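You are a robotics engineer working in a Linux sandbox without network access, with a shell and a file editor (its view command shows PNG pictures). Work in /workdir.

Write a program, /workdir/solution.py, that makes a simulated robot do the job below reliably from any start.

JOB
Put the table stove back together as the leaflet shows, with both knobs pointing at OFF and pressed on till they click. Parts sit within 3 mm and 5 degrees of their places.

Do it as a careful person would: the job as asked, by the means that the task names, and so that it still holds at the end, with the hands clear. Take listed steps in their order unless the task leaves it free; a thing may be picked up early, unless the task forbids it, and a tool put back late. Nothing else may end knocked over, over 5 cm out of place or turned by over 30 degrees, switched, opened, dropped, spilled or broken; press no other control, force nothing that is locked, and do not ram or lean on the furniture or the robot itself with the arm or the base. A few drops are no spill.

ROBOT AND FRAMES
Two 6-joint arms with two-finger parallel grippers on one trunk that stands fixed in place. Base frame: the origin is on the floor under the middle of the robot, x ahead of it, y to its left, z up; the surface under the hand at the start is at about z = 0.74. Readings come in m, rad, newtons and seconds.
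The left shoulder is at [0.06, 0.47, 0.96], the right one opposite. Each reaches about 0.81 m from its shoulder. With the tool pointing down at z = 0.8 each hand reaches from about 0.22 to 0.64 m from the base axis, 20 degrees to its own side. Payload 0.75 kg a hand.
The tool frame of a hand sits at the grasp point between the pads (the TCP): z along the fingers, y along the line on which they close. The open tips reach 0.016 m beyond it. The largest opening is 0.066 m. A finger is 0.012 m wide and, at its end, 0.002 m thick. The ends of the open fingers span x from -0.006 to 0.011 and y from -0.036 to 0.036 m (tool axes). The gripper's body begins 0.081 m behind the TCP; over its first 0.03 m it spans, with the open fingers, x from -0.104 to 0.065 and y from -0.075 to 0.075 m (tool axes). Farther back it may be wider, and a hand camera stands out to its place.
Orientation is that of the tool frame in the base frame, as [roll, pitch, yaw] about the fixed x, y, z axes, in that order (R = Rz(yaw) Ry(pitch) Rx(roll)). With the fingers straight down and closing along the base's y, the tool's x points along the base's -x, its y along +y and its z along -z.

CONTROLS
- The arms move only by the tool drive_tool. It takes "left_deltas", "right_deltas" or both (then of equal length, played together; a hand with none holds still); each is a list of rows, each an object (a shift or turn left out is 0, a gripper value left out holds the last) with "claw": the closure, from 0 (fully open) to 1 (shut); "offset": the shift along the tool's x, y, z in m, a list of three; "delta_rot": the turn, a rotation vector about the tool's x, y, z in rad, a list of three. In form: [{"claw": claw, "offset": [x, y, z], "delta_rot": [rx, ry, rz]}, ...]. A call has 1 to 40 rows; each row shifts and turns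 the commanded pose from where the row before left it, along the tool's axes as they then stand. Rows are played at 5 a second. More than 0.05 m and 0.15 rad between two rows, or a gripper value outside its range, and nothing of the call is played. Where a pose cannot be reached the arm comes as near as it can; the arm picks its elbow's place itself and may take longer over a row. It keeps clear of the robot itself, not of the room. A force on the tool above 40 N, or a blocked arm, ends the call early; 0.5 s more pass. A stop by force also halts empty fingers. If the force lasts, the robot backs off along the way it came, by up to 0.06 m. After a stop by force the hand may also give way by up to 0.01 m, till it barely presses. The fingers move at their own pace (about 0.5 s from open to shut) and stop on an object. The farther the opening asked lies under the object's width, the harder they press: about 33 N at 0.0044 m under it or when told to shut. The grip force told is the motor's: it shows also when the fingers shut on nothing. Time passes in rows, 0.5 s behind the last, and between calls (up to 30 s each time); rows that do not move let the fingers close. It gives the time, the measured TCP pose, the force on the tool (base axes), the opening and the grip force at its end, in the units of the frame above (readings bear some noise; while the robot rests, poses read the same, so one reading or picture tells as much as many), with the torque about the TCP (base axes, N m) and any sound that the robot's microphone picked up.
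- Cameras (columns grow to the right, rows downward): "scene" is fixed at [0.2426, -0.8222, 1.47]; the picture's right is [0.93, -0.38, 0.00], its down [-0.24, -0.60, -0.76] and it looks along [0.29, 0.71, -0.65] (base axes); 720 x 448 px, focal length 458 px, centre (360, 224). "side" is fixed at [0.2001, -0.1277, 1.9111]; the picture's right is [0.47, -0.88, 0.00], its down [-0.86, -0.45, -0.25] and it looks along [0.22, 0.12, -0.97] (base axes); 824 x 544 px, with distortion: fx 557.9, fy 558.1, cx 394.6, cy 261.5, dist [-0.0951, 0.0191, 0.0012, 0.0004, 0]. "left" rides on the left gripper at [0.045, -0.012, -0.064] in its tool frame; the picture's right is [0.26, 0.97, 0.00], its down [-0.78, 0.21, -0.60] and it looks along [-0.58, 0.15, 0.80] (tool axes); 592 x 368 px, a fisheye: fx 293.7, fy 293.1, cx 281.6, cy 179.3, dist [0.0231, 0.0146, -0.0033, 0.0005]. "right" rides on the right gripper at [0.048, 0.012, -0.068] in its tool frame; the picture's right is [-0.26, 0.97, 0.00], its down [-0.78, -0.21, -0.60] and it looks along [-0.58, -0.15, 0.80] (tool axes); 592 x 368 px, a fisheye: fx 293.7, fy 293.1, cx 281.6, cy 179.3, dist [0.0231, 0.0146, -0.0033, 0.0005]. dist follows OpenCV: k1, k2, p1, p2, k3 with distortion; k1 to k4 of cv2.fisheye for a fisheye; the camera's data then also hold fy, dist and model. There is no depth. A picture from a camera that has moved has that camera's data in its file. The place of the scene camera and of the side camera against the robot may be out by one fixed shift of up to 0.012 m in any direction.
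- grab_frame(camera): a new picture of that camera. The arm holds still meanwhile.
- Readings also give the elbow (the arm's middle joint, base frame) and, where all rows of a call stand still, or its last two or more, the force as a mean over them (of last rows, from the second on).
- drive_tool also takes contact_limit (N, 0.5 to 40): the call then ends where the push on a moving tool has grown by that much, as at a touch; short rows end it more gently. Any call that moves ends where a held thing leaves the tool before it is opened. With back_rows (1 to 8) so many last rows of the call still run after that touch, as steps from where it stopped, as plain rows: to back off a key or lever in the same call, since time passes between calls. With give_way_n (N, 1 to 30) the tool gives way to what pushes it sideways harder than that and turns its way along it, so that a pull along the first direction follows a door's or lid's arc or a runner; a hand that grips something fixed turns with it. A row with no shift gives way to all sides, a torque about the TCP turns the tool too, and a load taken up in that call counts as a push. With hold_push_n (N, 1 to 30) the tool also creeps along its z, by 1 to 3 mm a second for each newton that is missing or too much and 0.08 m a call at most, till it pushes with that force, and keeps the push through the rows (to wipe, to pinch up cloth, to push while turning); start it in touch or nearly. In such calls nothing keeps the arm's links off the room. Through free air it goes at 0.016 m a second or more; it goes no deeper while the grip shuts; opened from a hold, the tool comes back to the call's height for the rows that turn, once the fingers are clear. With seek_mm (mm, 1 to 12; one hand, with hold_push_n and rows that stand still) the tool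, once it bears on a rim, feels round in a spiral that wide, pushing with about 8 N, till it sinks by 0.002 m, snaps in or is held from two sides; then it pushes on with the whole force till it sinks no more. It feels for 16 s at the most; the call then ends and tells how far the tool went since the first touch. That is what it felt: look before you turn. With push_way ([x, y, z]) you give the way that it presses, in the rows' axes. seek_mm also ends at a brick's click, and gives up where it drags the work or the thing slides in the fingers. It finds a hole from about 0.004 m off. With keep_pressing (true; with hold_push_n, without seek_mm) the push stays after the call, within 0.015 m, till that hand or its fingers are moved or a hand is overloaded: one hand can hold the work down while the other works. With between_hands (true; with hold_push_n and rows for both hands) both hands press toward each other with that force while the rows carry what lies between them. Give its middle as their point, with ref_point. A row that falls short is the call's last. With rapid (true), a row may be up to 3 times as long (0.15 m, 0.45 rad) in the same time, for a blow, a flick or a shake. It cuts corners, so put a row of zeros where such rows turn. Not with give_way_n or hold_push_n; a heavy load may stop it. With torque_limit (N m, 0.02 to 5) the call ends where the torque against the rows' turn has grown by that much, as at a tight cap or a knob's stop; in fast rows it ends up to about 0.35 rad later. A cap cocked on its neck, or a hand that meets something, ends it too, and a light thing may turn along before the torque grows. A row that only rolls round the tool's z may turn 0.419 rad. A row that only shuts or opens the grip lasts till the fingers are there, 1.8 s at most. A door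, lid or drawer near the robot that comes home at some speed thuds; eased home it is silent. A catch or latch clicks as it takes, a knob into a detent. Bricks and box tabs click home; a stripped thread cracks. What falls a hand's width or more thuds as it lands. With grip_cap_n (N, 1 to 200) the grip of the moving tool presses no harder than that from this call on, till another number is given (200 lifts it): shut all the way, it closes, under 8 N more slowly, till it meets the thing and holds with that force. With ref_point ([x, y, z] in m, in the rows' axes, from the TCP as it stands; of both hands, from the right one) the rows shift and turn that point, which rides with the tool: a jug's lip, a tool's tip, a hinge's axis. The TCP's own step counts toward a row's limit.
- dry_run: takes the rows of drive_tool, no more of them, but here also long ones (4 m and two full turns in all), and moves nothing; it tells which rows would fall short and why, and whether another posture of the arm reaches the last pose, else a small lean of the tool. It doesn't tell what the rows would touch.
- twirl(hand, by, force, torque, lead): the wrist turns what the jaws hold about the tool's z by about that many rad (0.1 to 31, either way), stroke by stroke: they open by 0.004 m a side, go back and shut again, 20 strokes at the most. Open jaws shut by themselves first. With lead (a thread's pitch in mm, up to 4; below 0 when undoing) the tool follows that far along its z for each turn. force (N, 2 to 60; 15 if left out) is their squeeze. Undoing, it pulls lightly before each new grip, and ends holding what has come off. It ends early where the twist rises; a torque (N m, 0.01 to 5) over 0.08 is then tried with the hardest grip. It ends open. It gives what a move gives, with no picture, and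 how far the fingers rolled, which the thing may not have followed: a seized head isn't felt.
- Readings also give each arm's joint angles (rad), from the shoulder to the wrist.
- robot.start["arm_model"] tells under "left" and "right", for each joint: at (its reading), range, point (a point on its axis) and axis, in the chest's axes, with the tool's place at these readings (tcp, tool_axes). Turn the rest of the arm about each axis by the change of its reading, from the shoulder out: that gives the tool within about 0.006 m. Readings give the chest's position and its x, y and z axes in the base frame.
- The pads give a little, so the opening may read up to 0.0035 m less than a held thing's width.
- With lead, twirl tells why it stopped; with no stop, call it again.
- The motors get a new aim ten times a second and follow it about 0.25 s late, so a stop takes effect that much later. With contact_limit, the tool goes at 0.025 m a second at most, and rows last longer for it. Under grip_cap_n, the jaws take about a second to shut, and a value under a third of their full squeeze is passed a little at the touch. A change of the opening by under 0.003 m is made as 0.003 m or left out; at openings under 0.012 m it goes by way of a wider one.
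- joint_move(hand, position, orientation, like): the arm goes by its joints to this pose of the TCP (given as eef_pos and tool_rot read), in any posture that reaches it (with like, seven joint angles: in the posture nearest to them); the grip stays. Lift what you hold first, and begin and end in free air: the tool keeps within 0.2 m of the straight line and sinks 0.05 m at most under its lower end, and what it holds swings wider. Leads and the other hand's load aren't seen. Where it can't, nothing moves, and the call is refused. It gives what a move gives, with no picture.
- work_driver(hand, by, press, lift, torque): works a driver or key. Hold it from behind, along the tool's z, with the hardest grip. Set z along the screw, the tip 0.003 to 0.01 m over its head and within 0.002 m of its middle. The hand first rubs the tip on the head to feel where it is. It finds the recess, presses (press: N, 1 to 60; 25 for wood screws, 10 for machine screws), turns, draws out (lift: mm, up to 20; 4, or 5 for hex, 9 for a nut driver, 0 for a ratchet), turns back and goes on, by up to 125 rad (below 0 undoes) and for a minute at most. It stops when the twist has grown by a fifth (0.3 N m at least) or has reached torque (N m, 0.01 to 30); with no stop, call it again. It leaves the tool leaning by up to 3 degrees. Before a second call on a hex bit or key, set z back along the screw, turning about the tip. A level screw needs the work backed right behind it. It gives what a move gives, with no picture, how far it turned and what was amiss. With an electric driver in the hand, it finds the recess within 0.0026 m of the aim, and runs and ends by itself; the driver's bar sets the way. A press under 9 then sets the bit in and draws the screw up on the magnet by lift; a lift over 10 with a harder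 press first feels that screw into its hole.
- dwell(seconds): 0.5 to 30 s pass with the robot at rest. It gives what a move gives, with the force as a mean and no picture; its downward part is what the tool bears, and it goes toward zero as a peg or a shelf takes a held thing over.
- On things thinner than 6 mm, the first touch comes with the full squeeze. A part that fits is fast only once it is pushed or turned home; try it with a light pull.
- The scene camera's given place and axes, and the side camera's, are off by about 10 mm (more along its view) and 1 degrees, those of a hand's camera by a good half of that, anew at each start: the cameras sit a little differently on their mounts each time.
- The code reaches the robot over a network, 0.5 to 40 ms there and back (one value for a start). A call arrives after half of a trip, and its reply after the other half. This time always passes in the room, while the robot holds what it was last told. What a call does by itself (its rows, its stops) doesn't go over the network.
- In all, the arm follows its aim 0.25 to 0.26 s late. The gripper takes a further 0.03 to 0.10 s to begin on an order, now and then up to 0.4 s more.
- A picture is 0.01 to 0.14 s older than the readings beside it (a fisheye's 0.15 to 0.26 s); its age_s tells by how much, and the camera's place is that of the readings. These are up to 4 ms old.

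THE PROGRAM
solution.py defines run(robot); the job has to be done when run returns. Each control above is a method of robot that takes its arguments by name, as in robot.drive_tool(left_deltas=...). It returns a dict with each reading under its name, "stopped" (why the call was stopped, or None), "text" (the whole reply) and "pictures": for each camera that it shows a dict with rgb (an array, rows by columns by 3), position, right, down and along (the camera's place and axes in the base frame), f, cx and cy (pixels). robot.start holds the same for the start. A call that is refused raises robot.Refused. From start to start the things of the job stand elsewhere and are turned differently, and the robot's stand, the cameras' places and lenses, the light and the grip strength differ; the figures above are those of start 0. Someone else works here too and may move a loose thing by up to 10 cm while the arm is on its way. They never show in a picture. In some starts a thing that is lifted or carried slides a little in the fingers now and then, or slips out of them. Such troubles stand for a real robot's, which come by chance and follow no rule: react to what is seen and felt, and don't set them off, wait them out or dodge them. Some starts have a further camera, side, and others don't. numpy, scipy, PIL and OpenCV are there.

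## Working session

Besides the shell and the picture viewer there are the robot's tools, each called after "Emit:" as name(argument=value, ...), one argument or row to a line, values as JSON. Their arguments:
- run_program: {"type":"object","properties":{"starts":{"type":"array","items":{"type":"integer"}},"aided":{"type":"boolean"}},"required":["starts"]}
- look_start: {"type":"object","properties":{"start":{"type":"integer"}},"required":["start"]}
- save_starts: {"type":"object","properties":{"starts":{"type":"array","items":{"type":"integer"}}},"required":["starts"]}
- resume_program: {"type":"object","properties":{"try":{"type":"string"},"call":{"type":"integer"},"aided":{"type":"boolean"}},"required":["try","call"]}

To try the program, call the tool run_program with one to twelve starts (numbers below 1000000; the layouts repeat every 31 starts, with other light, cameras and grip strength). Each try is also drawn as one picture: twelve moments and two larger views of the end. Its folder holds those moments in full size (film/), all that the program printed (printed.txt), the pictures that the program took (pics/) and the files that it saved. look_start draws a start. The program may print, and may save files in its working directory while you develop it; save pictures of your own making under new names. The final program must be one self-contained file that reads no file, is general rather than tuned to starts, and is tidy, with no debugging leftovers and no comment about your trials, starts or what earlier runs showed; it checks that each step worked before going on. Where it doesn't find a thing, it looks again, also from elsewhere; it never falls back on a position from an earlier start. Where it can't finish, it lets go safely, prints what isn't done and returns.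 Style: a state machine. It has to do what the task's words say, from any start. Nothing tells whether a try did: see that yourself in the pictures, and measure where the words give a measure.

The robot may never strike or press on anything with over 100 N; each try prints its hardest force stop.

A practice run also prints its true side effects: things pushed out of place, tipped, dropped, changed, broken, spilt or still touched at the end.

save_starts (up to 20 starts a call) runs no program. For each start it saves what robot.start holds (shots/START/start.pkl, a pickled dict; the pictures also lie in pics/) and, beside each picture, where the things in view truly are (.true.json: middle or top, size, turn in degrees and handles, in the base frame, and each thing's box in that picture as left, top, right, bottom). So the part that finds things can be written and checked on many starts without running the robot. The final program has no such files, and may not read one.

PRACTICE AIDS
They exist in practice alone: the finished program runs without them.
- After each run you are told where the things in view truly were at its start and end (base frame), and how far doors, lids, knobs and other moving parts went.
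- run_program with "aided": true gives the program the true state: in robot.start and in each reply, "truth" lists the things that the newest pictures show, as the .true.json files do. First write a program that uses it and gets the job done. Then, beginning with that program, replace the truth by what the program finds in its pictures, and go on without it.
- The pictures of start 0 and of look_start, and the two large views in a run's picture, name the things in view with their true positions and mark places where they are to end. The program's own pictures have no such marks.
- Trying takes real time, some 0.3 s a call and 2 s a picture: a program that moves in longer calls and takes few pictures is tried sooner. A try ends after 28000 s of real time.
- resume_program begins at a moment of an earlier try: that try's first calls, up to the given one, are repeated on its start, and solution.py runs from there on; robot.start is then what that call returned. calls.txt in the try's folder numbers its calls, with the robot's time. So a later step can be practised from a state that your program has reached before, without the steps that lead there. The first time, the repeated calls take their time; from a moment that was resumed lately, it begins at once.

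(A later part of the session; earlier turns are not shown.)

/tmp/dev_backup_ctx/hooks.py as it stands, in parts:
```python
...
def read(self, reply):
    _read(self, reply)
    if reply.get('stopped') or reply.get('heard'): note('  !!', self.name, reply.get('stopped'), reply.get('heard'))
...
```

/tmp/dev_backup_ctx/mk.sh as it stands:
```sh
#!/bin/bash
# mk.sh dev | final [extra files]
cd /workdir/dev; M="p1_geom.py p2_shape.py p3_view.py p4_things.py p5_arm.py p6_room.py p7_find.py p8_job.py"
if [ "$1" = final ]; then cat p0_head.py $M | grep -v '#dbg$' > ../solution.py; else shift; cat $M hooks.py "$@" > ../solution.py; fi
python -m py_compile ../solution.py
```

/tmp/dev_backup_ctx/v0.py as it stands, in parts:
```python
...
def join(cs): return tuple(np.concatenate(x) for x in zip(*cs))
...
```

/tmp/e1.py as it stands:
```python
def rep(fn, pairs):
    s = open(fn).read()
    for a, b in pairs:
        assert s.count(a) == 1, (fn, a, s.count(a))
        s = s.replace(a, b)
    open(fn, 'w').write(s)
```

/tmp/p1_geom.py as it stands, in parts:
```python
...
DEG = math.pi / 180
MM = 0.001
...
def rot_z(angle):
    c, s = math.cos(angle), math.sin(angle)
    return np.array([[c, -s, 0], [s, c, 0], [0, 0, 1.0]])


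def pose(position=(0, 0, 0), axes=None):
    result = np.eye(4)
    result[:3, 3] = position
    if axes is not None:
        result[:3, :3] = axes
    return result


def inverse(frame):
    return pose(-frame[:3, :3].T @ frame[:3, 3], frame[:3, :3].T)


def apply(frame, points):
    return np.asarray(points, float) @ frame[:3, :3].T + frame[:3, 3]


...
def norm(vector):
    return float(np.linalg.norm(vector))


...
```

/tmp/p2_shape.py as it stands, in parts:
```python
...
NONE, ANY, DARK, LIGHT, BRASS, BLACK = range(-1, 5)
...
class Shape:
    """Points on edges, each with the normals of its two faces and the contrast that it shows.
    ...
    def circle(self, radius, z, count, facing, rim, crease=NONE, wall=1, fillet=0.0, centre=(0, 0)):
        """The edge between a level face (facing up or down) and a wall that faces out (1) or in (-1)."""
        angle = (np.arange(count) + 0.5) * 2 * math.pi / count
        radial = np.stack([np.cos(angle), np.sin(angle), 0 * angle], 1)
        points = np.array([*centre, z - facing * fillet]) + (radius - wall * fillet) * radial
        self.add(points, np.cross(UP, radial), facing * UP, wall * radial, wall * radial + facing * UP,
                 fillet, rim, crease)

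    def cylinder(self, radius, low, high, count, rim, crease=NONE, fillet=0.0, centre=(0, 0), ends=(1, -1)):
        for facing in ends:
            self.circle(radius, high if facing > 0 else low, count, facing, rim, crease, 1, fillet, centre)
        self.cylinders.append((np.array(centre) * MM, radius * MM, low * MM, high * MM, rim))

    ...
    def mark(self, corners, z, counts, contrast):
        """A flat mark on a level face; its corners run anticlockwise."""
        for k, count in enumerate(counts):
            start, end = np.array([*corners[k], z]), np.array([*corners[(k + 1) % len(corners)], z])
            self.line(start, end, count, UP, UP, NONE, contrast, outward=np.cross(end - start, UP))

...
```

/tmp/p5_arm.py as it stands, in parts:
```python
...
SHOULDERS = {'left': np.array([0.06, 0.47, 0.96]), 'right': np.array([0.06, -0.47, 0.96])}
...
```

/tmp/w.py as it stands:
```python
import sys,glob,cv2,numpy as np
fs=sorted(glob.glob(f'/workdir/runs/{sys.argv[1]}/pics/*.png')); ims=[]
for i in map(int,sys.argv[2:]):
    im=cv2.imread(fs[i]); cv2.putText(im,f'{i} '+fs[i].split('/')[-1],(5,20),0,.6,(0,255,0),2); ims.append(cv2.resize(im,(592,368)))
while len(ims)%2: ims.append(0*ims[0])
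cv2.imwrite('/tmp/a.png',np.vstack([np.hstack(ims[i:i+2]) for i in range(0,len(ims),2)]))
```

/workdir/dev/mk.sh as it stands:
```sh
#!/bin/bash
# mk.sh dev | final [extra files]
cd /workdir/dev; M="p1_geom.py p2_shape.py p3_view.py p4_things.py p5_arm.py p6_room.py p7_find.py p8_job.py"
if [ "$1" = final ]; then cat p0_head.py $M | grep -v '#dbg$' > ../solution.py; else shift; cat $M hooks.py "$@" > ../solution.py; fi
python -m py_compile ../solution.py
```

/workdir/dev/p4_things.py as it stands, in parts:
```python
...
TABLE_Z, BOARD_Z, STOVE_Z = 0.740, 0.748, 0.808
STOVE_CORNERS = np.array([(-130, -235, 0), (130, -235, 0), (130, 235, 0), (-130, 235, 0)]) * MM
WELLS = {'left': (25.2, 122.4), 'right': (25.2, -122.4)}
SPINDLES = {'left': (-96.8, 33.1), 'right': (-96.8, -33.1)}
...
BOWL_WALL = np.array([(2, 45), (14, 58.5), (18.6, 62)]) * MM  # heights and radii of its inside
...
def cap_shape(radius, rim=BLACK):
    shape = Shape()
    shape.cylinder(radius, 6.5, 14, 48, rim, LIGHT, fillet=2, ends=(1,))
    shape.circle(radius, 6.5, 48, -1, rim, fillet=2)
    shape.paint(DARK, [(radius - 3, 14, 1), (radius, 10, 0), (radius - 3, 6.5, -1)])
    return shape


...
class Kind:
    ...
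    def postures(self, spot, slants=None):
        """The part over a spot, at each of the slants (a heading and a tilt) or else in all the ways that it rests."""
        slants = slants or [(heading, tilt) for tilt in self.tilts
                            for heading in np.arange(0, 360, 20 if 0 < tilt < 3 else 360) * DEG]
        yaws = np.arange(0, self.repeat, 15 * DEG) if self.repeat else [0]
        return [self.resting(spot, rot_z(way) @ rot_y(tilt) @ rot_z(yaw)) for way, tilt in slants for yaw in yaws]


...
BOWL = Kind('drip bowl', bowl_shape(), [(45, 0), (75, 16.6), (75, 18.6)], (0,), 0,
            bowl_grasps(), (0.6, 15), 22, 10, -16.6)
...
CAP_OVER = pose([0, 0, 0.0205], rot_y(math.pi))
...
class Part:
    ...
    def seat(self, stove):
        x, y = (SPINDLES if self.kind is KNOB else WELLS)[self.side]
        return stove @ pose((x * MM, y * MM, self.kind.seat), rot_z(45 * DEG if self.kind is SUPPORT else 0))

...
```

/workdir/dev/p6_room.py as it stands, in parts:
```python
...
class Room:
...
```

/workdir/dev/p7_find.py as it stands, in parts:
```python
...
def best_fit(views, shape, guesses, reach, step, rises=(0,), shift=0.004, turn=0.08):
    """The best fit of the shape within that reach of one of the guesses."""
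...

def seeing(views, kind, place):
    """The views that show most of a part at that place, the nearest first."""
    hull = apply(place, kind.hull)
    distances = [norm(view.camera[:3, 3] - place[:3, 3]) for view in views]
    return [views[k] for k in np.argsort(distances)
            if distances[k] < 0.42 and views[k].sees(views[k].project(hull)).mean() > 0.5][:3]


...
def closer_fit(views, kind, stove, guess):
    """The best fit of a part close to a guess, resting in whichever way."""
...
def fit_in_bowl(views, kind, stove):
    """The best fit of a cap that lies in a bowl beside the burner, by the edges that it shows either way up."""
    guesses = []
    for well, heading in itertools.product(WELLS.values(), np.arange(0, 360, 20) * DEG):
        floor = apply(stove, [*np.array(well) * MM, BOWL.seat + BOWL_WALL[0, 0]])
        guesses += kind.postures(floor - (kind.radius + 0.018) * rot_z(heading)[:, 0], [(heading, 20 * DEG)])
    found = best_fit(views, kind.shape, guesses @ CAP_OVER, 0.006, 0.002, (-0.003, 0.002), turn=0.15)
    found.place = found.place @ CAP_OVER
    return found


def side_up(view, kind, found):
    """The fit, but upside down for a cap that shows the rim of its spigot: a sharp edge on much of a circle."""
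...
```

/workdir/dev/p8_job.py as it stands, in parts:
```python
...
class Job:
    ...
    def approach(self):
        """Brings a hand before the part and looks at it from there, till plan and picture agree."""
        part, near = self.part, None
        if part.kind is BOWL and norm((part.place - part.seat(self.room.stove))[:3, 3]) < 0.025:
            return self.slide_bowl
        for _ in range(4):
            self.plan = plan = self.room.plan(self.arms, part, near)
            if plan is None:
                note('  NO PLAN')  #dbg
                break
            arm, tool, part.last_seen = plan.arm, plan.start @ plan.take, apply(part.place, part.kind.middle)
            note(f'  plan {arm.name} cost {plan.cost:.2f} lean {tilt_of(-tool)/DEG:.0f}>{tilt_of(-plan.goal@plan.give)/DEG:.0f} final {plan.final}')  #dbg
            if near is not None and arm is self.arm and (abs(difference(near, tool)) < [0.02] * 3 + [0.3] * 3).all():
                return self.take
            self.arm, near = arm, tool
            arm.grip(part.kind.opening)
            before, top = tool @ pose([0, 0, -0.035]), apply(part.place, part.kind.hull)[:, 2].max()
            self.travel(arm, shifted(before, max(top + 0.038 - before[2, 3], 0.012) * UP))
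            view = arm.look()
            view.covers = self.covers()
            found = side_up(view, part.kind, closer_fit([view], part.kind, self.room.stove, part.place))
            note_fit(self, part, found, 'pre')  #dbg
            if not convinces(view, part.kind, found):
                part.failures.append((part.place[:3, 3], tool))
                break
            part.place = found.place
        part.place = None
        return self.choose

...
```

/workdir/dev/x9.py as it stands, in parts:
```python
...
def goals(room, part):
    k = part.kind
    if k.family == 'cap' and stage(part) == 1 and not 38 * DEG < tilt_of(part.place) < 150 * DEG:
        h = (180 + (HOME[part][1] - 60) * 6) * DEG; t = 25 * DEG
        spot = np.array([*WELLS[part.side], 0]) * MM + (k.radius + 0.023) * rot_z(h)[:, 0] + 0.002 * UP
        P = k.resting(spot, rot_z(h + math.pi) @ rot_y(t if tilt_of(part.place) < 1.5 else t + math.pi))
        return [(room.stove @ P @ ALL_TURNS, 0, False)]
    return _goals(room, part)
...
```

```bash
cd /workdir/dev; export OMP_NUM_THREADS=1; python - <<'E'
exec(open('/tmp/e1.py').read())
rep('p7_find.py',[("""    \"\"\"The best fit of a cap that lies in a bowl beside the burner, by the edges that it shows either way up.\"\"\"
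    guesses = []
    for well, heading in itertools.product(WELLS.values(), np.arange(0, 360, 20) * DEG):
        floor = apply(stove, [*np.array(well) * MM, BOWL.seat + BOWL_WALL[0, 0]])
        guesses += kind.postures(floor - (kind.radius + 0.018) * rot_z(heading)[:, 0], [(heading, 20 * DEG)])
    found = best_fit(views, kind.shape, guesses @ CAP_OVER, 0.006, 0.002, (-0.003, 0.002), turn=0.15)
""","""    \"\"\"The best fit of a cap that lies in a bowl beside the burner, by the edges that it shows either way up.

    The bowl mirrors it, so its rim need not be darker than what is behind it.\"\"\"
    guesses = []
    for well, heading in itertools.product(WELLS.values(), np.arange(0, 360, 10) * DEG):
        floor = apply(stove, [*np.array(well) * MM, BOWL.seat + BOWL_WALL[0, 0]])
        guesses += kind.postures(floor - (kind.radius + 0.017) * rot_z(heading)[:, 0], [(heading, 16 * DEG)])
    found = best_fit(views, cap_shape(kind.radius / MM, ANY), guesses @ CAP_OVER, 0.004, 0.002, (-0.003, 0), 0.002)
""")])
E
ls ../runs/045_start146; ls ../runs/045_start146/pics | wc -l; cat ../runs/045_start146/printed.txt; tail -5 ../runs/045_start146/calls.txt; ls ../runs/045_start146/pics | head -5; cat hooks.py
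```

```text
calls.txt
film
film.png
pics
printed.txt
solution.py
196
right large cap: stopped in row 11 (right hand): the held thing left the tool; the commanded pose is now the measured one
not done: the right large cap is not in its place
not done: the left pan support is not in its place
not done: the right pan support is not in its place
not done: the left knob is not in its place
not done: the right knob is not in its place
554 886.0 s dwell
555 886.0 s grab_frame
556 888.5 s drive_tool
557 894.4 s drive_tool
558 895.4 s drive_tool
000_left.json
000_left.png
000_right.json
000_right.png
000_scene.json


import pickle, time
np.set_printoptions(suppress=True, precision=1, linewidth=200)
LOG = dict(lines=[], pics=[], keeps=[]); JOB = []
NAMES = {'small cap': 'small burner cap', 'large cap': 'large burner cap', 'knob': 'stove knob'}
def note(*a, quiet=False):
    t = JOB[0].arms[0].reply['time'] if JOB else 0
    if JOB: t = max(x.reply['time'] for x in JOB[0].arms)
    LOG['lines'].append(f'{t:5.0f} p{len(LOG["pics"])-1} ' + ' '.join(str(x) for x in a))
def keep(view, kind, place, tag):
    LOG['keeps'].append(dict(pic=view.index, kind=getattr(kind, 'name', 'stove'), place=place, tag=tag, camera=view.camera))
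def note_fit(job, part, found, tag):
    c = apply(inverse(job.room.stove) @ found.place, part.kind.middle) * 1000
    o = f'  {tag} {part} s{found.score:.2f} q{found.quality:.2f}/{found.met} at {c} tilt {tilt_of(found.place)/DEG:.0f}'
    if part.place is not None and tag != 'adopt': o += f' moved {(apply(found.place, part.kind.middle) - apply(part.place, part.kind.middle))*1000}'
    note(o); LOG['keeps'].append(dict(pic=len(LOG['pics'])-1, kind=part.kind.name, place=found.place, tag=tag))
def true_of(job, view, kind, near):
    T = LOG['pics'][view.index]['truth']
    if not T: return ''
    st = [t for t in T if t['name'] == 'table stove']
    if st: LOG['true_stove'] = pose([*st[0]['centre'][:2], STOVE_Z], rot_z((st[0]['yaw'] + 90) * DEG))
    if 'true_stove' not in LOG: return ''
    S = LOG['true_stove']; c = apply(inverse(job.room.stove) @ near, kind.middle)
    ts = [t for t in T if t['name'] == NAMES.get(kind.name, kind.name)]
    if not ts: return ' TRUE none'
    t = min(ts, key=lambda t: norm(apply(inverse(S), t['centre']) - c))
    return f" TRUE {(apply(inverse(S), t['centre']) - c) * 1000} tilt {t['tilt']} yaw {wrap((t['yaw'] + 90) * DEG - yaw_of(S)) / DEG:.0f} z {(t['foot_top_z'][0] - STOVE_Z) * 1000:.0f}"
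def note_after(job, view, found):
    k = job.part.kind; g = job.plan.goal; S = inverse(job.room.stove)
    off = (apply(S @ found.place, k.height * UP) - apply(S @ (job.part.seat(job.room.stove) if job.plan.final else g), k.height * UP)) * 1000
    note(f'  after q{found.quality:.2f}/{found.met} {off} tilt {tilt_of(found.place)/DEG:.1f} yaw {yaw_of(S @ found.place)/DEG:.1f}' + true_of(job, view, k, job.part.seat(job.room.stove) if job.plan.final else g))
    keep(view, k, found.place, 'after')
_view_of = Arm.view_of
def view_of(self, reply):
    v = _view_of(self, reply); v.index = len(LOG['pics'])
    p = dict(reply['pictures'][self.name]); p['rgb'] = cv2.imencode('.png', p['rgb'])[1]
    LOG['pics'].append(dict(pic=p, arm=self.name, opening=self.opening, camera=v.camera, mount=self.mount, joints=v.joints, stove=JOB[0].room.stove if JOB else None, truth=reply.get('truth')))
    return v
Arm.view_of = view_of
_read = Arm.read
def read(self, reply):
    _read(self, reply)
    if reply.get('stopped') or reply.get('heard'): note('  !!', self.name, reply.get('stopped'), reply.get('heard'))
Arm.read = read
def run(robot):
    job = Job(robot); JOB.append(job); t0 = time.process_time()
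    try:
        job.run()
    finally:
        LOG['stove'] = job.room.stove; LOG['arms'] = {a.name: (a.errors, a.mount, a.told_mount) for a in job.arms}
        LOG['parts'] = [(str(p), p.place, p.seated, p.tries) for p in job.room.parts]
        open('notes.txt', 'w').write('\n'.join(LOG['lines']) + '\n'); pickle.dump(LOG, open('log.pkl', 'wb'))
        print('tries', [p.tries for p in job.room.parts], f'cpu {time.process_time()-t0:.0f}')
```

```bash
cd /workdir/dev; cat p5_arm.py; grep -n "left the tool" -n ../runs/045_start146/calls.txt | head; sed -n 1,5p ../runs/045_start146/calls.txt; python - <<'E'
L=open('/workdir/runs/045_start146/calls.txt').read().split('\n')
print(len(L)); print('\n'.join(l for l in L[230:330] if 'grab' in l))
E
```

```text
# ---------------------------------------------------------------------------
# The arms
# ---------------------------------------------------------------------------

SHOULDERS = {'left': np.array([0.06, 0.47, 0.96]), 'right': np.array([0.06, -0.47, 0.96])}
UPPER_ARM, FOREARM, HAND = np.array([0.06, 0.0, 0.3]), 0.3, 0.1997
FULL_OPENING = 0.066
JOINT_LOW = np.array([-2.9, -1.7, 0.3, -2.9, 0.12, -2.9])
JOINT_HIGH = np.array([2.9, 1.21, 2.7, 2.9, 2.1, 2.9])
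# Friction: the idle way of a joint's command when it reverses, and the least jump that the joint makes.
JOINT_PLAY = np.array([9, 21, 9, 1, 0, 6]) * 0.001
JOINT_JUMP = np.array([2.5, 4, 6, 7, 7, 9]) * 0.001
# Joint zeros, shift and tilt of the arm's foot, shift and turn of the hand: how far each may be out.
ERROR_SIZES = np.array([0.025, 0.02, 0.02, 0.05, 0.04, 0.05] + [0.006] * 3 + [0.007] * 2 + [0.001] * 3 + [0.003] * 3)


def forward(joints):
    """The tool's pose, from the shoulder."""
    upper = rot_z(joints[0]) @ rot_y(joints[1])
    lower = upper @ rot_y(joints[2])
    axes = lower @ rot_z(joints[3]) @ rot_y(joints[4]) @ rot_z(joints[5])
    return pose(upper @ UPPER_ARM + FOREARM * lower[:, 2] + HAND * axes[:, 2], axes)


def backward(frames):
    """The joint angles for tool poses, from the shoulder. Out of reach, the elbow is straight."""
    axes = frames[..., :3, :3]
    x, y, z = np.moveaxis(frames[..., :3, 3] - HAND * axes[..., 2], -1, 0)
    upper, crook = norm(UPPER_ARM), math.atan2(UPPER_ARM[0], UPPER_ARM[2])
    bend = np.arccos(np.clip((x * x + y * y + z * z - upper ** 2 - FOREARM ** 2) / (2 * upper * FOREARM), -1, 1))
    rise = np.arctan2(np.hypot(x, y), z) - np.arctan2(FOREARM * np.sin(bend), upper + FOREARM * np.cos(bend))
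    turn, pitch = np.arctan2(y, x), rise + bend
    along = np.stack([np.cos(turn) * np.sin(pitch), np.sin(turn) * np.sin(pitch), np.cos(pitch)], -1)
    across = np.stack([-np.sin(turn), np.cos(turn), 0 * turn], -1)
    wrist = np.stack([np.cross(across, along), across, along], -2) @ axes
    return np.stack([turn, rise - crook, bend + crook, np.arctan2(wrist[..., 1, 2], wrist[..., 0, 2]),
                     np.arccos(np.clip(wrist[..., 2, 2], -1, 1)), np.arctan2(wrist[..., 2, 1], -wrist[..., 2, 0])], -1)


class Arm:
    """One arm. Its readings are corrected by the fitted errors, and its commands lead by the joints' friction."""

    def __init__(self, robot, name):
        self.robot, self.name, self.sounds = robot, name, ''
        self.set_errors(np.zeros(len(ERROR_SIZES)))
        self.read(robot.start)
        self.command = self.joints.copy()
        self.ways = np.zeros(6)
        self.home = pose([0.3, SHOULDERS[name][1], 1.03], tool_axes(0))
        camera = View(robot.start['pictures'][name], self.opening).camera
        self.told_mount = self.mount = inverse(forward(self.joints)) @ shifted(camera, -SHOULDERS[name])

    def set_errors(self, errors):
        self.errors = errors
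        self.foot = pose(SHOULDERS[self.name] + errors[6:9], rot([*errors[9:11], 0]))
        self.hand = nudged(np.eye(4), errors[11:])

    def tool_at(self, joints):
        return self.foot @ forward(joints + self.errors[:6]) @ self.hand

    def joints_for(self, tools):
        return backward(inverse(self.foot) @ tools @ inverse(self.hand)) - self.errors[:6]

    def freedom(self, tools):
        """How far the joints stay from their limits, from a straight elbow and from a straight wrist."""
        joints = self.joints_for(tools)
        return np.minimum(joints - JOINT_LOW - np.maximum(-self.errors[:6], 0), JOINT_HIGH - joints).min(-1)

    def wrist(self, tool):
        """The wrist's place, from the shoulder."""
        return apply(tool, [0, 0, -HAND]) - self.foot[:3, 3]

    def drawn_in(self, tool, reach):
        """The tool pose, shifted level till the wrist is within that reach of the shoulder."""
        x, y, z = self.wrist(tool)
        share = math.sqrt(max(reach ** 2 - z ** 2, 0)) / math.hypot(x, y)
        return shifted(tool, min(share - 1, 0) * np.array([x, y, 0]))

    @property
    def tool(self):
        return self.tool_at(self.joints)

    def read(self, reply):
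        axes = Rotation.from_euler('xyz', reply[self.name + '_tool_rot']).as_matrix()
        self.joints = backward(pose(np.array(reply[self.name + '_eef_pos']) - SHOULDERS[self.name], axes))
        self.opening = reply[self.name + '_grip_width']
        self.squeeze = reply[self.name + '_gripper_force']  #dbg
        self.force = np.array(reply[self.name + '_contact_force'])
        self.reply, self.sounds = reply, self.sounds + str(reply.get('heard') or '')

    def drive(self, rows, **options):
        self.read(self.robot.drive_tool(**{self.name + '_deltas': rows}, **options))
        if self.reply['stopped']:
            self.command, self.ways = self.joints.copy(), np.zeros(6)
        return not self.reply['stopped']

    def follow(self, path):
        """Passes through the joint angles of the path, one a row. Tells whether the arm went unhindered."""
        expected, rows = self.joints.copy(), []
        for joints in path:
            moves = abs(joints - expected) > 0.6 * JOINT_JUMP
            ways = np.where(moves, np.sign(joints - expected), self.ways)
            command = self.command + moves * (joints - expected) + (ways - self.ways) * JOINT_PLAY / 2
            command = np.clip(command, JOINT_LOW - 0.07, JOINT_HIGH + 0.01)
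            step = difference(forward(self.command), forward(command))
            pieces = int(max(norm(step[:3]) / 0.049, norm(step[3:]) / 0.149)) + 1
            rows += [{'offset': (rot(-step[3:] * k / pieces) @ step[:3] / pieces).tolist(),
                      'delta_rot': (step[3:] / pieces).tolist()} for k in range(pieces)]
            self.command, self.ways, expected = command, ways, np.where(moves, joints, expected)
        rows.append({'offset': [0, 0, 0]})
        return all(self.drive(rows[first:first + 40]) for first in range(0, len(rows), 40))

    def sweep(self, joints):
        """Goes to the joint angles by the joints, with a soft start and a soft end."""
        start = self.joints
        tools = [forward(start + share * (joints - start)) for share in np.linspace(0, 1, 9)]
        steps = np.array([difference(a, b) for a, b in zip(tools, tools[1:])])
        count = 2 + int(8 * max(np.linalg.norm(steps[:, :3], axis=1).max() / 0.028,
                                np.linalg.norm(steps[:, 3:], axis=1).max() / 0.09, abs(joints - start).max() / 0.8))
        shares = (1 - np.cos(np.linspace(0, math.pi, count + 1)[1:])) / 2
        return self.follow(start + shares[:, None] * (joints - start))

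    def glide(self, target, pace):
        """Goes to the pose in a straight line."""
        start = self.tool
        step = difference(start, target)
        count = 1 + int(max(norm(step[:3]), norm(step[3:]) * 0.2) / pace)
        tools = np.array([blend(start, target, (k + 1) / count) for k in range(count)])
        return self.freedom(tools).min() > -0.07 and self.follow(self.joints_for(tools))

    def miss(self, target, point, joints):
        """How far a point of the tool lies from its target, and how far the tool is turned from it."""
        tool = self.tool_at(joints)
        return np.concatenate([apply(target, point) - apply(tool, point), rotvec(target[:3, :3] @ tool[:3, :3].T)])

    def settle(self, target, point, slack, tries=10):
        """Corrects the pose in free air, by the joints whose jumps suit best, till it is within the slack."""
        for _ in range(tries):
            miss = self.miss(target, point, self.joints) / slack
            if norm(miss) < 1:
                return True
            beside = np.stack([self.miss(target, point, self.joints + 1e-4 * e) / slack for e in np.eye(6)], 1)
            gains = (miss[:, None] - beside) / 1e-4
            scatter = ((gains * JOINT_JUMP * 0.4) ** 2).sum(0)
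            best, choice = miss @ miss, None
            for used in np.array(list(itertools.product((0, 1), repeat=6))[1:], bool):
                turns, active = np.zeros(6), gains[:, used]
                turns[used] = np.linalg.solve(active.T @ active + 100 * np.eye(used.sum()), active.T @ miss)
                turns = np.sign(turns) * np.clip(abs(turns), JOINT_JUMP, 0.05)
                left = norm(miss - gains @ turns) ** 2 + scatter[used].sum()
                if left < best:
                    best, choice = left, turns
            if choice is None or not self.follow(self.joints + np.array([[0.6], [1]]) * choice):
                break
        return norm(self.miss(target, point, self.joints) / slack) < 2

    def seek(self, force):
        """Presses straight down, feeling round for the hole."""
        down = -self.tool[2, :3]
        self.drive([{'offset': [0, 0, 0]}] * 3, hold_push_n=force, seek_mm=4, push_way=down.tolist())
        self.command, self.ways = self.joints.copy(), np.zeros(6)

    def grip(self, opening):
        return self.drive([{'claw': min(max(1 - opening / FULL_OPENING, 0.0), 1.0)}])

    def look(self):
        """A picture of the hand's camera, taken at rest."""
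        self.read(self.robot.dwell(seconds=0.5))
        return self.view_of(self.robot.grab_frame(camera=self.name))

    def view_of(self, reply):
        view = View(reply['pictures'][self.name], self.opening)
        view.joints = backward(shifted(view.camera, -SHOULDERS[self.name]) @ inverse(self.told_mount))
        self.place_camera(view)
        return view

    def place_camera(self, view):
        view.camera = self.tool_at(view.joints) @ self.mount
        view.mask_fingers(self.mount)

    def find_mount(self, views):
        """Fits the camera's place on the hand to the fingers in the views."""
        for view in views:
            view.camera, view.clear = np.eye(4), view.field
        told = inverse(self.told_mount)
        places = grid(told, span(0.012, 0.0015), span(0.012, 0.0015), span(0.02, 0.002))
        scores = sum(view.scan(Fingers.outline(view, told), places, 2) for view in views[:3])
        starts = peaks(places, scores, 4, 0.003)
        fits = [fit(views, Fingers, place, 0.006, 0.007, (6, 4, 3, 2, 2), told) for place in starts]
        best = max(fits, key=lambda found: found.met, default=Fit(told))
        self.mount = inverse(best.place)
        for view in views:
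            self.place_camera(view)
        return best.quality > 0.6
1 5.2 s drive_tool
2 10.1 s drive_tool
3 11.1 s drive_tool
4 12.8 s drive_tool
5 13.7 s drive_tool
559
232 372.4 s grab_frame
251 394.9 s grab_frame
258 409.5 s grab_frame
266 422.1 s grab_frame
271 432.1 s grab_frame
294 460.3 s grab_frame
301 475.3 s grab_frame
306 491.6 s grab_frame
312 509.6 s grab_frame
319 520.5 s grab_frame
325 533.0 s grab_frame
```

```bash
cd /workdir/dev; sed -n 290,330p ../runs/045_start146/calls.txt | tr '\n' ';'; echo; grep -c grab ../runs/045_start146/calls.txt; grep grab ../runs/045_start146/calls.txt | awk '{printf "%d:%s ", NR+3, $1}'; python /tmp/w.py 045_start146 53 54 55 56 57 58
```

```text
290 456.8 s drive_tool;291 458.5 s drive_tool;292 459.3 s drive_tool;293 460.3 s dwell;294 460.3 s grab_frame;295 462.9 s drive_tool;296 468.4 s drive_tool;297 469.4 s drive_tool;298 473.3 s drive_tool;299 474.2 s drive_tool;300 475.2 s dwell;301 475.3 s grab_frame;302 482.5 s drive_tool;303 489.6 s drive_tool;304 490.6 s drive_tool;305 491.6 s dwell;306 491.6 s grab_frame;307 494.5 s drive_tool;308 503.1 s drive_tool;309 507.6 s drive_tool;310 508.5 s drive_tool;311 509.6 s dwell;312 509.6 s grab_frame;313 513.0 s drive_tool;314 514.7 s drive_tool;315 516.1 s drive_tool;316 517.7 s drive_tool;317 519.4 s drive_tool;318 520.4 s dwell;319 520.5 s grab_frame;320 522.2 s drive_tool;321 529.9 s drive_tool;322 531.1 s drive_tool;323 532.0 s drive_tool;324 533.0 s dwell;325 533.0 s grab_frame;326 534.6 s drive_tool;327 535.8 s drive_tool;328 536.9 s drive_tool;329 538.0 s drive_tool;330 539.1 s drive_tool;
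94
4:7 5:12 6:17 7:22 8:27 9:34 10:39 11:44 12:49 13:54 14:58 15:62 16:66 17:70 18:74 19:80 20:84 21:88 22:92 23:96 24:101 25:112 26:116 27:128 28:133 29:147 30:154 31:161 32:167 33:179 34:184 35:200 36:207 37:211 38:216 39:226 40:232 41:251 42:258 43:266 44:271 45:294 46:301 47:306 48:312 49:319 50:325 51:343 52:348 53:352 54:359 55:368 56:376 57:380 58:385 59:389 60:394 61:398 62:403 63:407 64:411 65:415 66:419 67:423 68:427 69:434 70:438 71:442 72:446 73:450 74:454 75:458 76:465 77:469 78:474 79:478 80:483 81:487 82:491 83:495 84:499 85:503 86:508 87:513 88:517 89:522 90:526 91:531 92:535 93:539 94:543 95:547 96:551 97:555 
```

View /tmp/a.png

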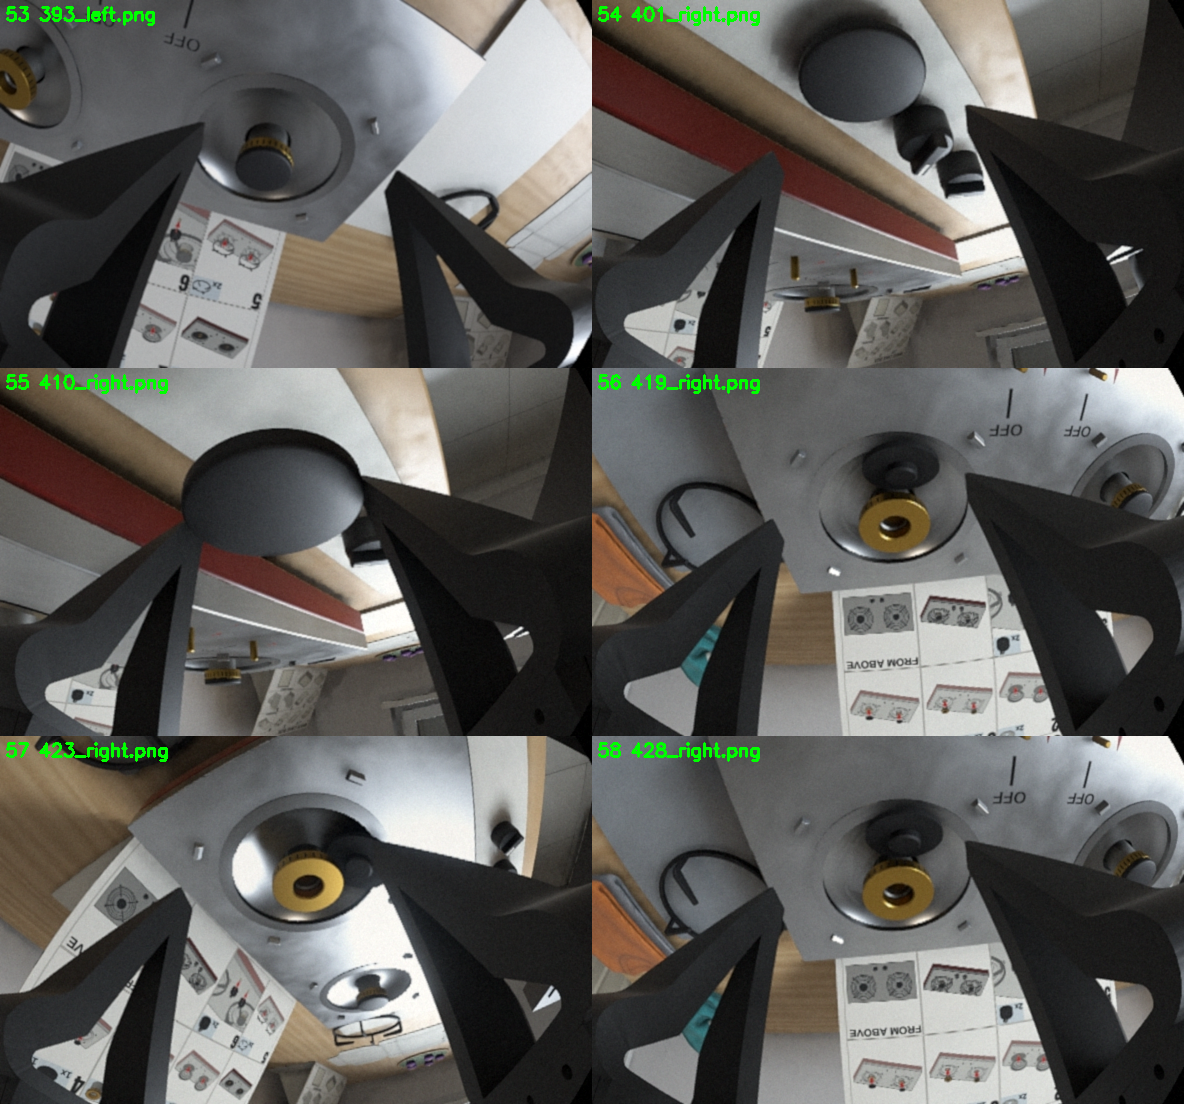

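```bash
cd /workdir/dev; export OMP_NUM_THREADS=1; python - <<'E'
exec(open('/tmp/e1.py').read())
rep('p8_job.py',[("""            found = side_up(view, part.kind, closer_fit([view], part.kind, self.room.stove, part.place))
""","""            fits = [closer_fit([view], part.kind, stove, part.place)]
            if part.kind.family == 'cap' and over_well(stove, part.last_seen):
                fits.append(fit_in_bowl([view], part.kind, stove))
            found = side_up(view, part.kind, max(fits, key=lambda found: found.score))
"""),("""        part, near = self.part, None
        if part.kind is BOWL and norm((part.place - part.seat(self.room.stove))[:3, 3]) < 0.025:
""","""        part, stove, near = self.part, self.room.stove, None
        if part.kind is BOWL and norm((part.place - part.seat(stove))[:3, 3]) < 0.025:
""")])
rep('p7_find.py',[("""def seeing(views, kind, place):
""","""def over_well(stove, point):
    return any(norm(apply(inverse(stove), point)[:2] - np.array(well) * MM) < 0.06 for well in WELLS.values())


def seeing(views, kind, place):
""")])
E
cat > x10.py <<'E'

# test: resume with the first five parts seated
class Proxy:
    def __init__(s, robot):
        s.r = robot; st = dict(robot.dwell(seconds=0.5))
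        st['pictures'] = {n: robot.grab_frame(camera=n)['pictures'][n] for n in SHOULDERS}; s.start = st
    def __getattr__(s, k): return getattr(s.r, k)
_run, _shape, _survey, _choose = run, stove_shape, Job.survey, Job.choose
def stove_shape(filled=()): return _shape(list(WELLS))
def survey(self):
    for p in self.room.parts[:5]: p.place, p.seated, p.centred = p.seat(self.room.stove), True, True
    self.room.parts[5].last_seen = self.room.parts[5].seat(self.room.stove)[:3, 3] + [-0.04, 0, 0]
    return self.choose
Job.survey = survey
def choose(self):
    if all(p.seated for p in self.room.parts[:6]): return None
    return _choose(self)
Job.choose = choose
def run(robot): _run(Proxy(robot))
E
./mk.sh dev x10.py
```

```text
(no output)
```

Emit:
resume_program(
  try="045_start146",
  call=376,
  aided=true,
)

```text
start 146: the program ran to its end; ended at 722 s after 63 calls; force stops 0; side effects: none; picture: runs/047_start146/film.png
truly, at the start (base frame, m): table stove middle [0.51, 0.1, 0.782], turned -90.0 degrees; drip bowl middle [0.383, 0.531, 0.757], turned -36.0 degrees; pan support middle [0.598, 0.545, 0.766], turned -92.0 degrees; small burner middle [0.314, 0.291, 0.768], turned -119.0 degrees; small burner cap middle [0.304, 0.191, 0.755], turned -88.0 degrees; drip bowl middle [0.328, -0.333, 0.757], turned -145.0 degrees; pan support middle [0.59, -0.242, 0.767], turned 93.0 degrees; large burner middle [0.317, -0.143, 0.765], turned -53.0 degrees; large burner cap middle [0.311, 0.011, 0.755], turned -88.0 degrees; stove knob middle [0.306, 0.132, 0.762], turned -123.0 degrees; stove knob middle [0.309, 0.07, 0.762], turned -53.0 degrees; narrow white board middle [0.307, 0.101, 0.744], turned -88.0 degrees; long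 grey board middle [0.466, -0.258, 0.744], turned -90.0 degrees; long white board middle [0.478, 0.476, 0.744], turned -92.0 degrees
truly, at the end (base frame, m): table stove middle [0.51, 0.1, 0.782], turned -90.0 degrees; drip bowl middle [0.536, 0.222, 0.8], turned -125.0 degrees; pan support middle [0.6, 0.544, 0.766], turned -91.0 degrees; small burner middle [0.536, 0.222, 0.805], turned -157.0 degrees; small burner cap middle [0.536, 0.222, 0.826], turned 102.0 degrees; drip bowl middle [0.536, -0.021, 0.8], turned 97.0 degrees; pan support middle [0.591, -0.242, 0.767], turned 93.0 degrees; large burner middle [0.536, -0.022, 0.805], turned 58.0 degrees; large burner cap middle [0.491, -0.013, 0.811], turned -109.0 degrees; stove knob middle [0.306, 0.132, 0.762], turned -123.0 degrees; stove knob middle [0.309, 0.07, 0.762], turned -53.0 degrees; long white board middle [0.482, 0.472, 0.744], turned -90.0 degrees; long grey board middle [0.467, -0.258, 0.744], turned -90.0 degrees; folded orange t-shirt middle [0.605, -0.475, 0.771], turned -89.0 degrees; white cake box right front ear middle [0.361, 0.749, 0.741], turned to -0.0 degrees (shut 90.0, open 0.0); folded grey t-shirt middle [0.615, -0.471, 0.75], turned -91.0 degrees
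truly, parts that move: white cake box right side turns from 90 (shut) to 0 (open) degrees: -0 at the start, -0 to -0 on the way, -0 at the end; white cake box right back ear turns from 90 (shut) to 0 (open) degrees: 0 at the start, 0 to 0 on the way, 0 at the end; white cake box right front ear turns from 90 (shut) to 0 (open) degrees: -0 at the start, -0 to -0 on the way, -0 at the end; white cake box right lid wing turns from 90 (shut) to 0 (open) degrees: 0 at the start, 0 to 0 on the way, 0 at the end
the stove was not found
not done: the left drip bowl is not in its place
not done: the right drip bowl is not in its place
not done: the left small burner is not in its place
not done: the right large burner is not in its place
not done: the left small cap is not in its place
not done: the right large cap is not in its place
not done: the left pan support is not in its place
not done: the right pan support is not in its place
not done: the left knob is not in its place
not done: the right knob is not in its place
tries [0, 0, 0, 0, 0, 0, 0, 0, 0, 0] cpu 7
```

```bash
cd /workdir/dev; cat ../runs/047_start146/notes.txt; python - <<'E'
exec(open('/tmp/e1.py').read())
rep('x10.py',[("def stove_shape(filled=()): return _shape(list(WELLS))\n","""def stove_shape(filled=None):
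    if filled is not None: return _shape(filled)
    shape = Shape()
    shape.mark(STOVE_CORNERS[:, :2] / MM, 0, (14, 24, 14, 24), ANY)
    for side, (x, y) in SPINDLES.items():
        shape.mark([(-78, y - 1.2), (-55.4, y - 1.2), (-55.4, y + 1.2), (-78, y + 1.2)], 0, (5, 1, 5, 1), DARK)
        shape.cylinder(2.7, 0, 15.1, 6, BRASS, centre=(x, y), ends=(1,))
        shape.circle(75, 2, 40, 1, ANY, ANY, centre=WELLS[side])
    shape.cylinder(29, 7, 18, 40, BRASS, fillet=0.2, centre=WELLS['right'], ends=(1,))
    shape.cylinder(23, 17.5, 25, 30, BLACK, fillet=2, centre=WELLS['left'], ends=(1,))
    return shape
"""),("def run(robot): _run(Proxy(robot))","""_init = Room.__init__
def init(self): _init(self); self.stove = pose([0.51, 0.1, STOVE_Z])
Room.__init__ = init
def run(robot): _run(Proxy(robot))""")])
E
./mk.sh dev x10.py
```

```text
  610 p-1 calibrate None
  610 p1   stove left 0.41/30
  610 p1   stove right 0.36/47
  626 p2   stove left 0.75/98
  634 p3   stove left 0.43/43
  643 p4   stove left 0.47/58
  654 p5   stove left 0.73/110
  664 p6   stove left 0.52/51
  678 p7   stove right 0.56/35
  685 p8   stove right 0.67/71
  693 p9   stove right 0.44/52
  703 p10   stove right 0.33/51
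  713 p11   stove right 0.45/56
  713 p11 finish None
```

Emit:
resume_program(
  try="045_start146",
  call=376,
  aided=true,
)

```text
start 146: the program ran to its end; ended at 873 s after 156 calls; force stops 0; side effects: none; picture: runs/048_start146/film.png
truly, at the start (base frame, m): table stove middle [0.51, 0.1, 0.782], turned -90.0 degrees; drip bowl middle [0.383, 0.531, 0.757], turned -36.0 degrees; pan support middle [0.598, 0.545, 0.766], turned -92.0 degrees; small burner middle [0.314, 0.291, 0.768], turned -119.0 degrees; small burner cap middle [0.304, 0.191, 0.755], turned -88.0 degrees; drip bowl middle [0.328, -0.333, 0.757], turned -145.0 degrees; pan support middle [0.59, -0.242, 0.767], turned 93.0 degrees; large burner middle [0.317, -0.143, 0.765], turned -53.0 degrees; large burner cap middle [0.311, 0.011, 0.755], turned -88.0 degrees; stove knob middle [0.306, 0.132, 0.762], turned -123.0 degrees; stove knob middle [0.309, 0.07, 0.762], turned -53.0 degrees; narrow white board middle [0.307, 0.101, 0.744], turned -88.0 degrees; long grey board middle [0.466, -0.258, 0.744], turned -90.0 degrees; long white board middle [0.478, 0.476, 0.744], turned -92.0 degrees
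truly, at the end (base frame, m): table stove middle [0.51, 0.1, 0.782], turned -90.0 degrees; drip bowl middle [0.536, 0.222, 0.8], turned -125.0 degrees; pan support middle [0.6, 0.544, 0.766], turned -91.0 degrees; small burner middle [0.536, 0.222, 0.805], turned -157.0 degrees; small burner cap middle [0.536, 0.222, 0.826], turned 102.0 degrees; drip bowl middle [0.534, -0.021, 0.8], turned 96.0 degrees; pan support middle [0.591, -0.242, 0.767], turned 93.0 degrees; large burner middle [0.536, -0.023, 0.805], turned 58.0 degrees; large burner cap middle [0.536, -0.022, 0.826], turned 24.0 degrees; stove knob middle [0.306, 0.132, 0.762], turned -123.0 degrees; stove knob middle [0.309, 0.07, 0.762], turned -53.0 degrees; long grey board middle [0.467, -0.258, 0.744], turned -90.0 degrees; stove leaflet middle [0.779, 0.097, 0.873], turned -92.0 degrees; narrow white board middle [0.307, 0.101, 0.744], turned -88.0 degrees; long white board middle [0.482, 0.472, 0.744], turned -90.0 degrees; white cake box right front ear middle [0.361, 0.749, 0.741], turned to -0.0 degrees (shut 90.0, open 0.0)
truly, parts that move: white cake box right front ear turns from 90 (shut) to 0 (open) degrees: -0 at the start, -0 to -0 on the way, -0 at the end; white cake box right side turns from 90 (shut) to 0 (open) degrees: -0 at the start, -0 to -0 on the way, -0 at the end; white cake box right back ear turns from 90 (shut) to 0 (open) degrees: 0 at the start, 0 to 0 on the way, 0 at the end
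tries [0, 0, 0, 0, 0, 3, 0, 0, 0, 0] cpu 31
```

```bash
cd /workdir/dev; cat ../runs/048_start146/notes.txt | tail -n +14
```

```text
  711 p11 survey None
  711 p11 choose None
  711 p11 find right large cap
  723 p13   adopt right large cap s0.63 q0.72/75 at [ -20.9 -113.7   -2.4] tilt 24
  723 p13 approach right large cap
  723 p13   plan right cost 1.07 lean 18>35 final True
  734 p14   spigot 5.21
  734 p14   pre right large cap s0.38 q0.50/24 at [ -19.8 -111.3   -0.6] tilt 162 moved [1.  2.4 1.8]
  734 p14 choose right large cap
  734 p14 find right large cap
  745 p16   adopt right large cap s0.66 q0.76/79 at [ -20.8 -113.5   -2.4] tilt 25
  745 p16 approach right large cap
  745 p16   plan left cost 1.64 lean 22>40 final True
  765 p17   spigot 3.26
  765 p17   pre right large cap s0.48 q0.62/30 at [ -20.7 -111.5    4.2] tilt 162 moved [0.1 2.  6.6]
  765 p17   plan left cost 2.57 lean 33>63 final False
  765 p17 take right large cap
  782 p17   closed 56.8 33 [-0.6  0.3  1.3]
  788 p18   load w 56.8 q0.22/9 [ 0.1  2.   2.5 -8.3 -5.8]  TRUE [ 1.4 -4.4  2.6] tilt 154 yaw -20 z 83
  788 p18 carry right large cap
  798 p19   load w 56.8 q0.49/18 [-3.2 -0.6 -2.1  5.2  6.4]  TRUE [ 1.7 -0.2 -0.2] tilt 66 yaw 151 z 29
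  798 p19   stove q0.92/24 [ 1.5 -0.7  1.5]
  798 p19 set_down right large cap
  804 p19   down [-0.7 -0.4  0.9]
  804 p19   rest [0.7 0.4 2.1]
  804 p19 let_go right large cap
  805 p19 withdraw right large cap
  810 p20   spigot 0.20
  810 p20   stove q0.86/19 [ 1.4 -1.   1.1]
  810 p20   after q0.08/4 [-5.2 -2.6  0.1] tilt 70.9 yaw 159.9 TRUE [-20.    9.  -20.7] tilt 0 yaw 134 z 0
  810 p20 choose right large cap
  810 p20 find right large cap
  836 p22   adopt right large cap s0.71 q0.86/127 at [ -92.3 -161.8    5.7] tilt 1
  836 p22 approach right large cap
  836 p22   plan right cost 0.59 lean 25>25 final True
  846 p23   spigot 0.60
  846 p23   pre right large cap s0.67 q0.82/58 at [ -92.9 -161.9    6.4] tilt 0 moved [-0.6 -0.1  0.7]
  846 p23   plan right cost 0.55 lean 25>25 final True
  846 p23 take right large cap
  852 p23   closed 56.8 33 [-0.9  0.3  0.4]
  857 p24   load w 56.8 q0.66/38 [ 0.5 -0.   0.5 -7.1 -0.7]  TRUE [0.6 0.7 1. ] tilt 0 yaw 135 z 43
  857 p24 carry right large cap
  861 p25   load w 56.8 q0.69/40 [ 0.2 -0.1 -0.2 -1.4 -6. ]  TRUE [0.9 0.8 0.6] tilt 0 yaw 114 z 36
  861 p25   stove q0.86/19 [-0.6  0.1 -0. ]
  861 p25 set_down right large cap
  866 p25   down [0.5 0.1 1. ] (0.1,-0.3,4.7)F3 (-0.0,-0.7,1.5)F1
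  866 p25   rest [-0.  -0.7  1.5]
  866 p25 let_go right large cap
  868 p25 withdraw right large cap
  873 p26   spigot 0.88
  873 p26   stove q0.95/36 [-0.4 -0.3 -0. ]
  873 p26   after q0.69/50 [ 0.6 -0.5 -0.8] tilt 0.9 yaw 40.0 TRUE [ 0.8  0.4 -0. ] tilt 0 yaw 114 z 11
  873 p26 choose right large cap
```

```bash
cd /workdir/dev; sed -i 's/(k.radius + 0.023) \* rot_z(h)\[:, 0\] + 0.002 \* UP/(2 * k.radius + 0.001) * rot_z(h)[:, 0] + (0.002 if part.side == "left" else 0.005) * UP/' x9.py; grep -n "spot =" x9.py; ./mk.sh dev x9.py
```

```text
14:        spot = np.array([*WELLS[part.side], 0]) * MM + (2 * k.radius + 0.001) * rot_z(h)[:, 0] + (0.002 if part.side == "left" else 0.005) * UP
```

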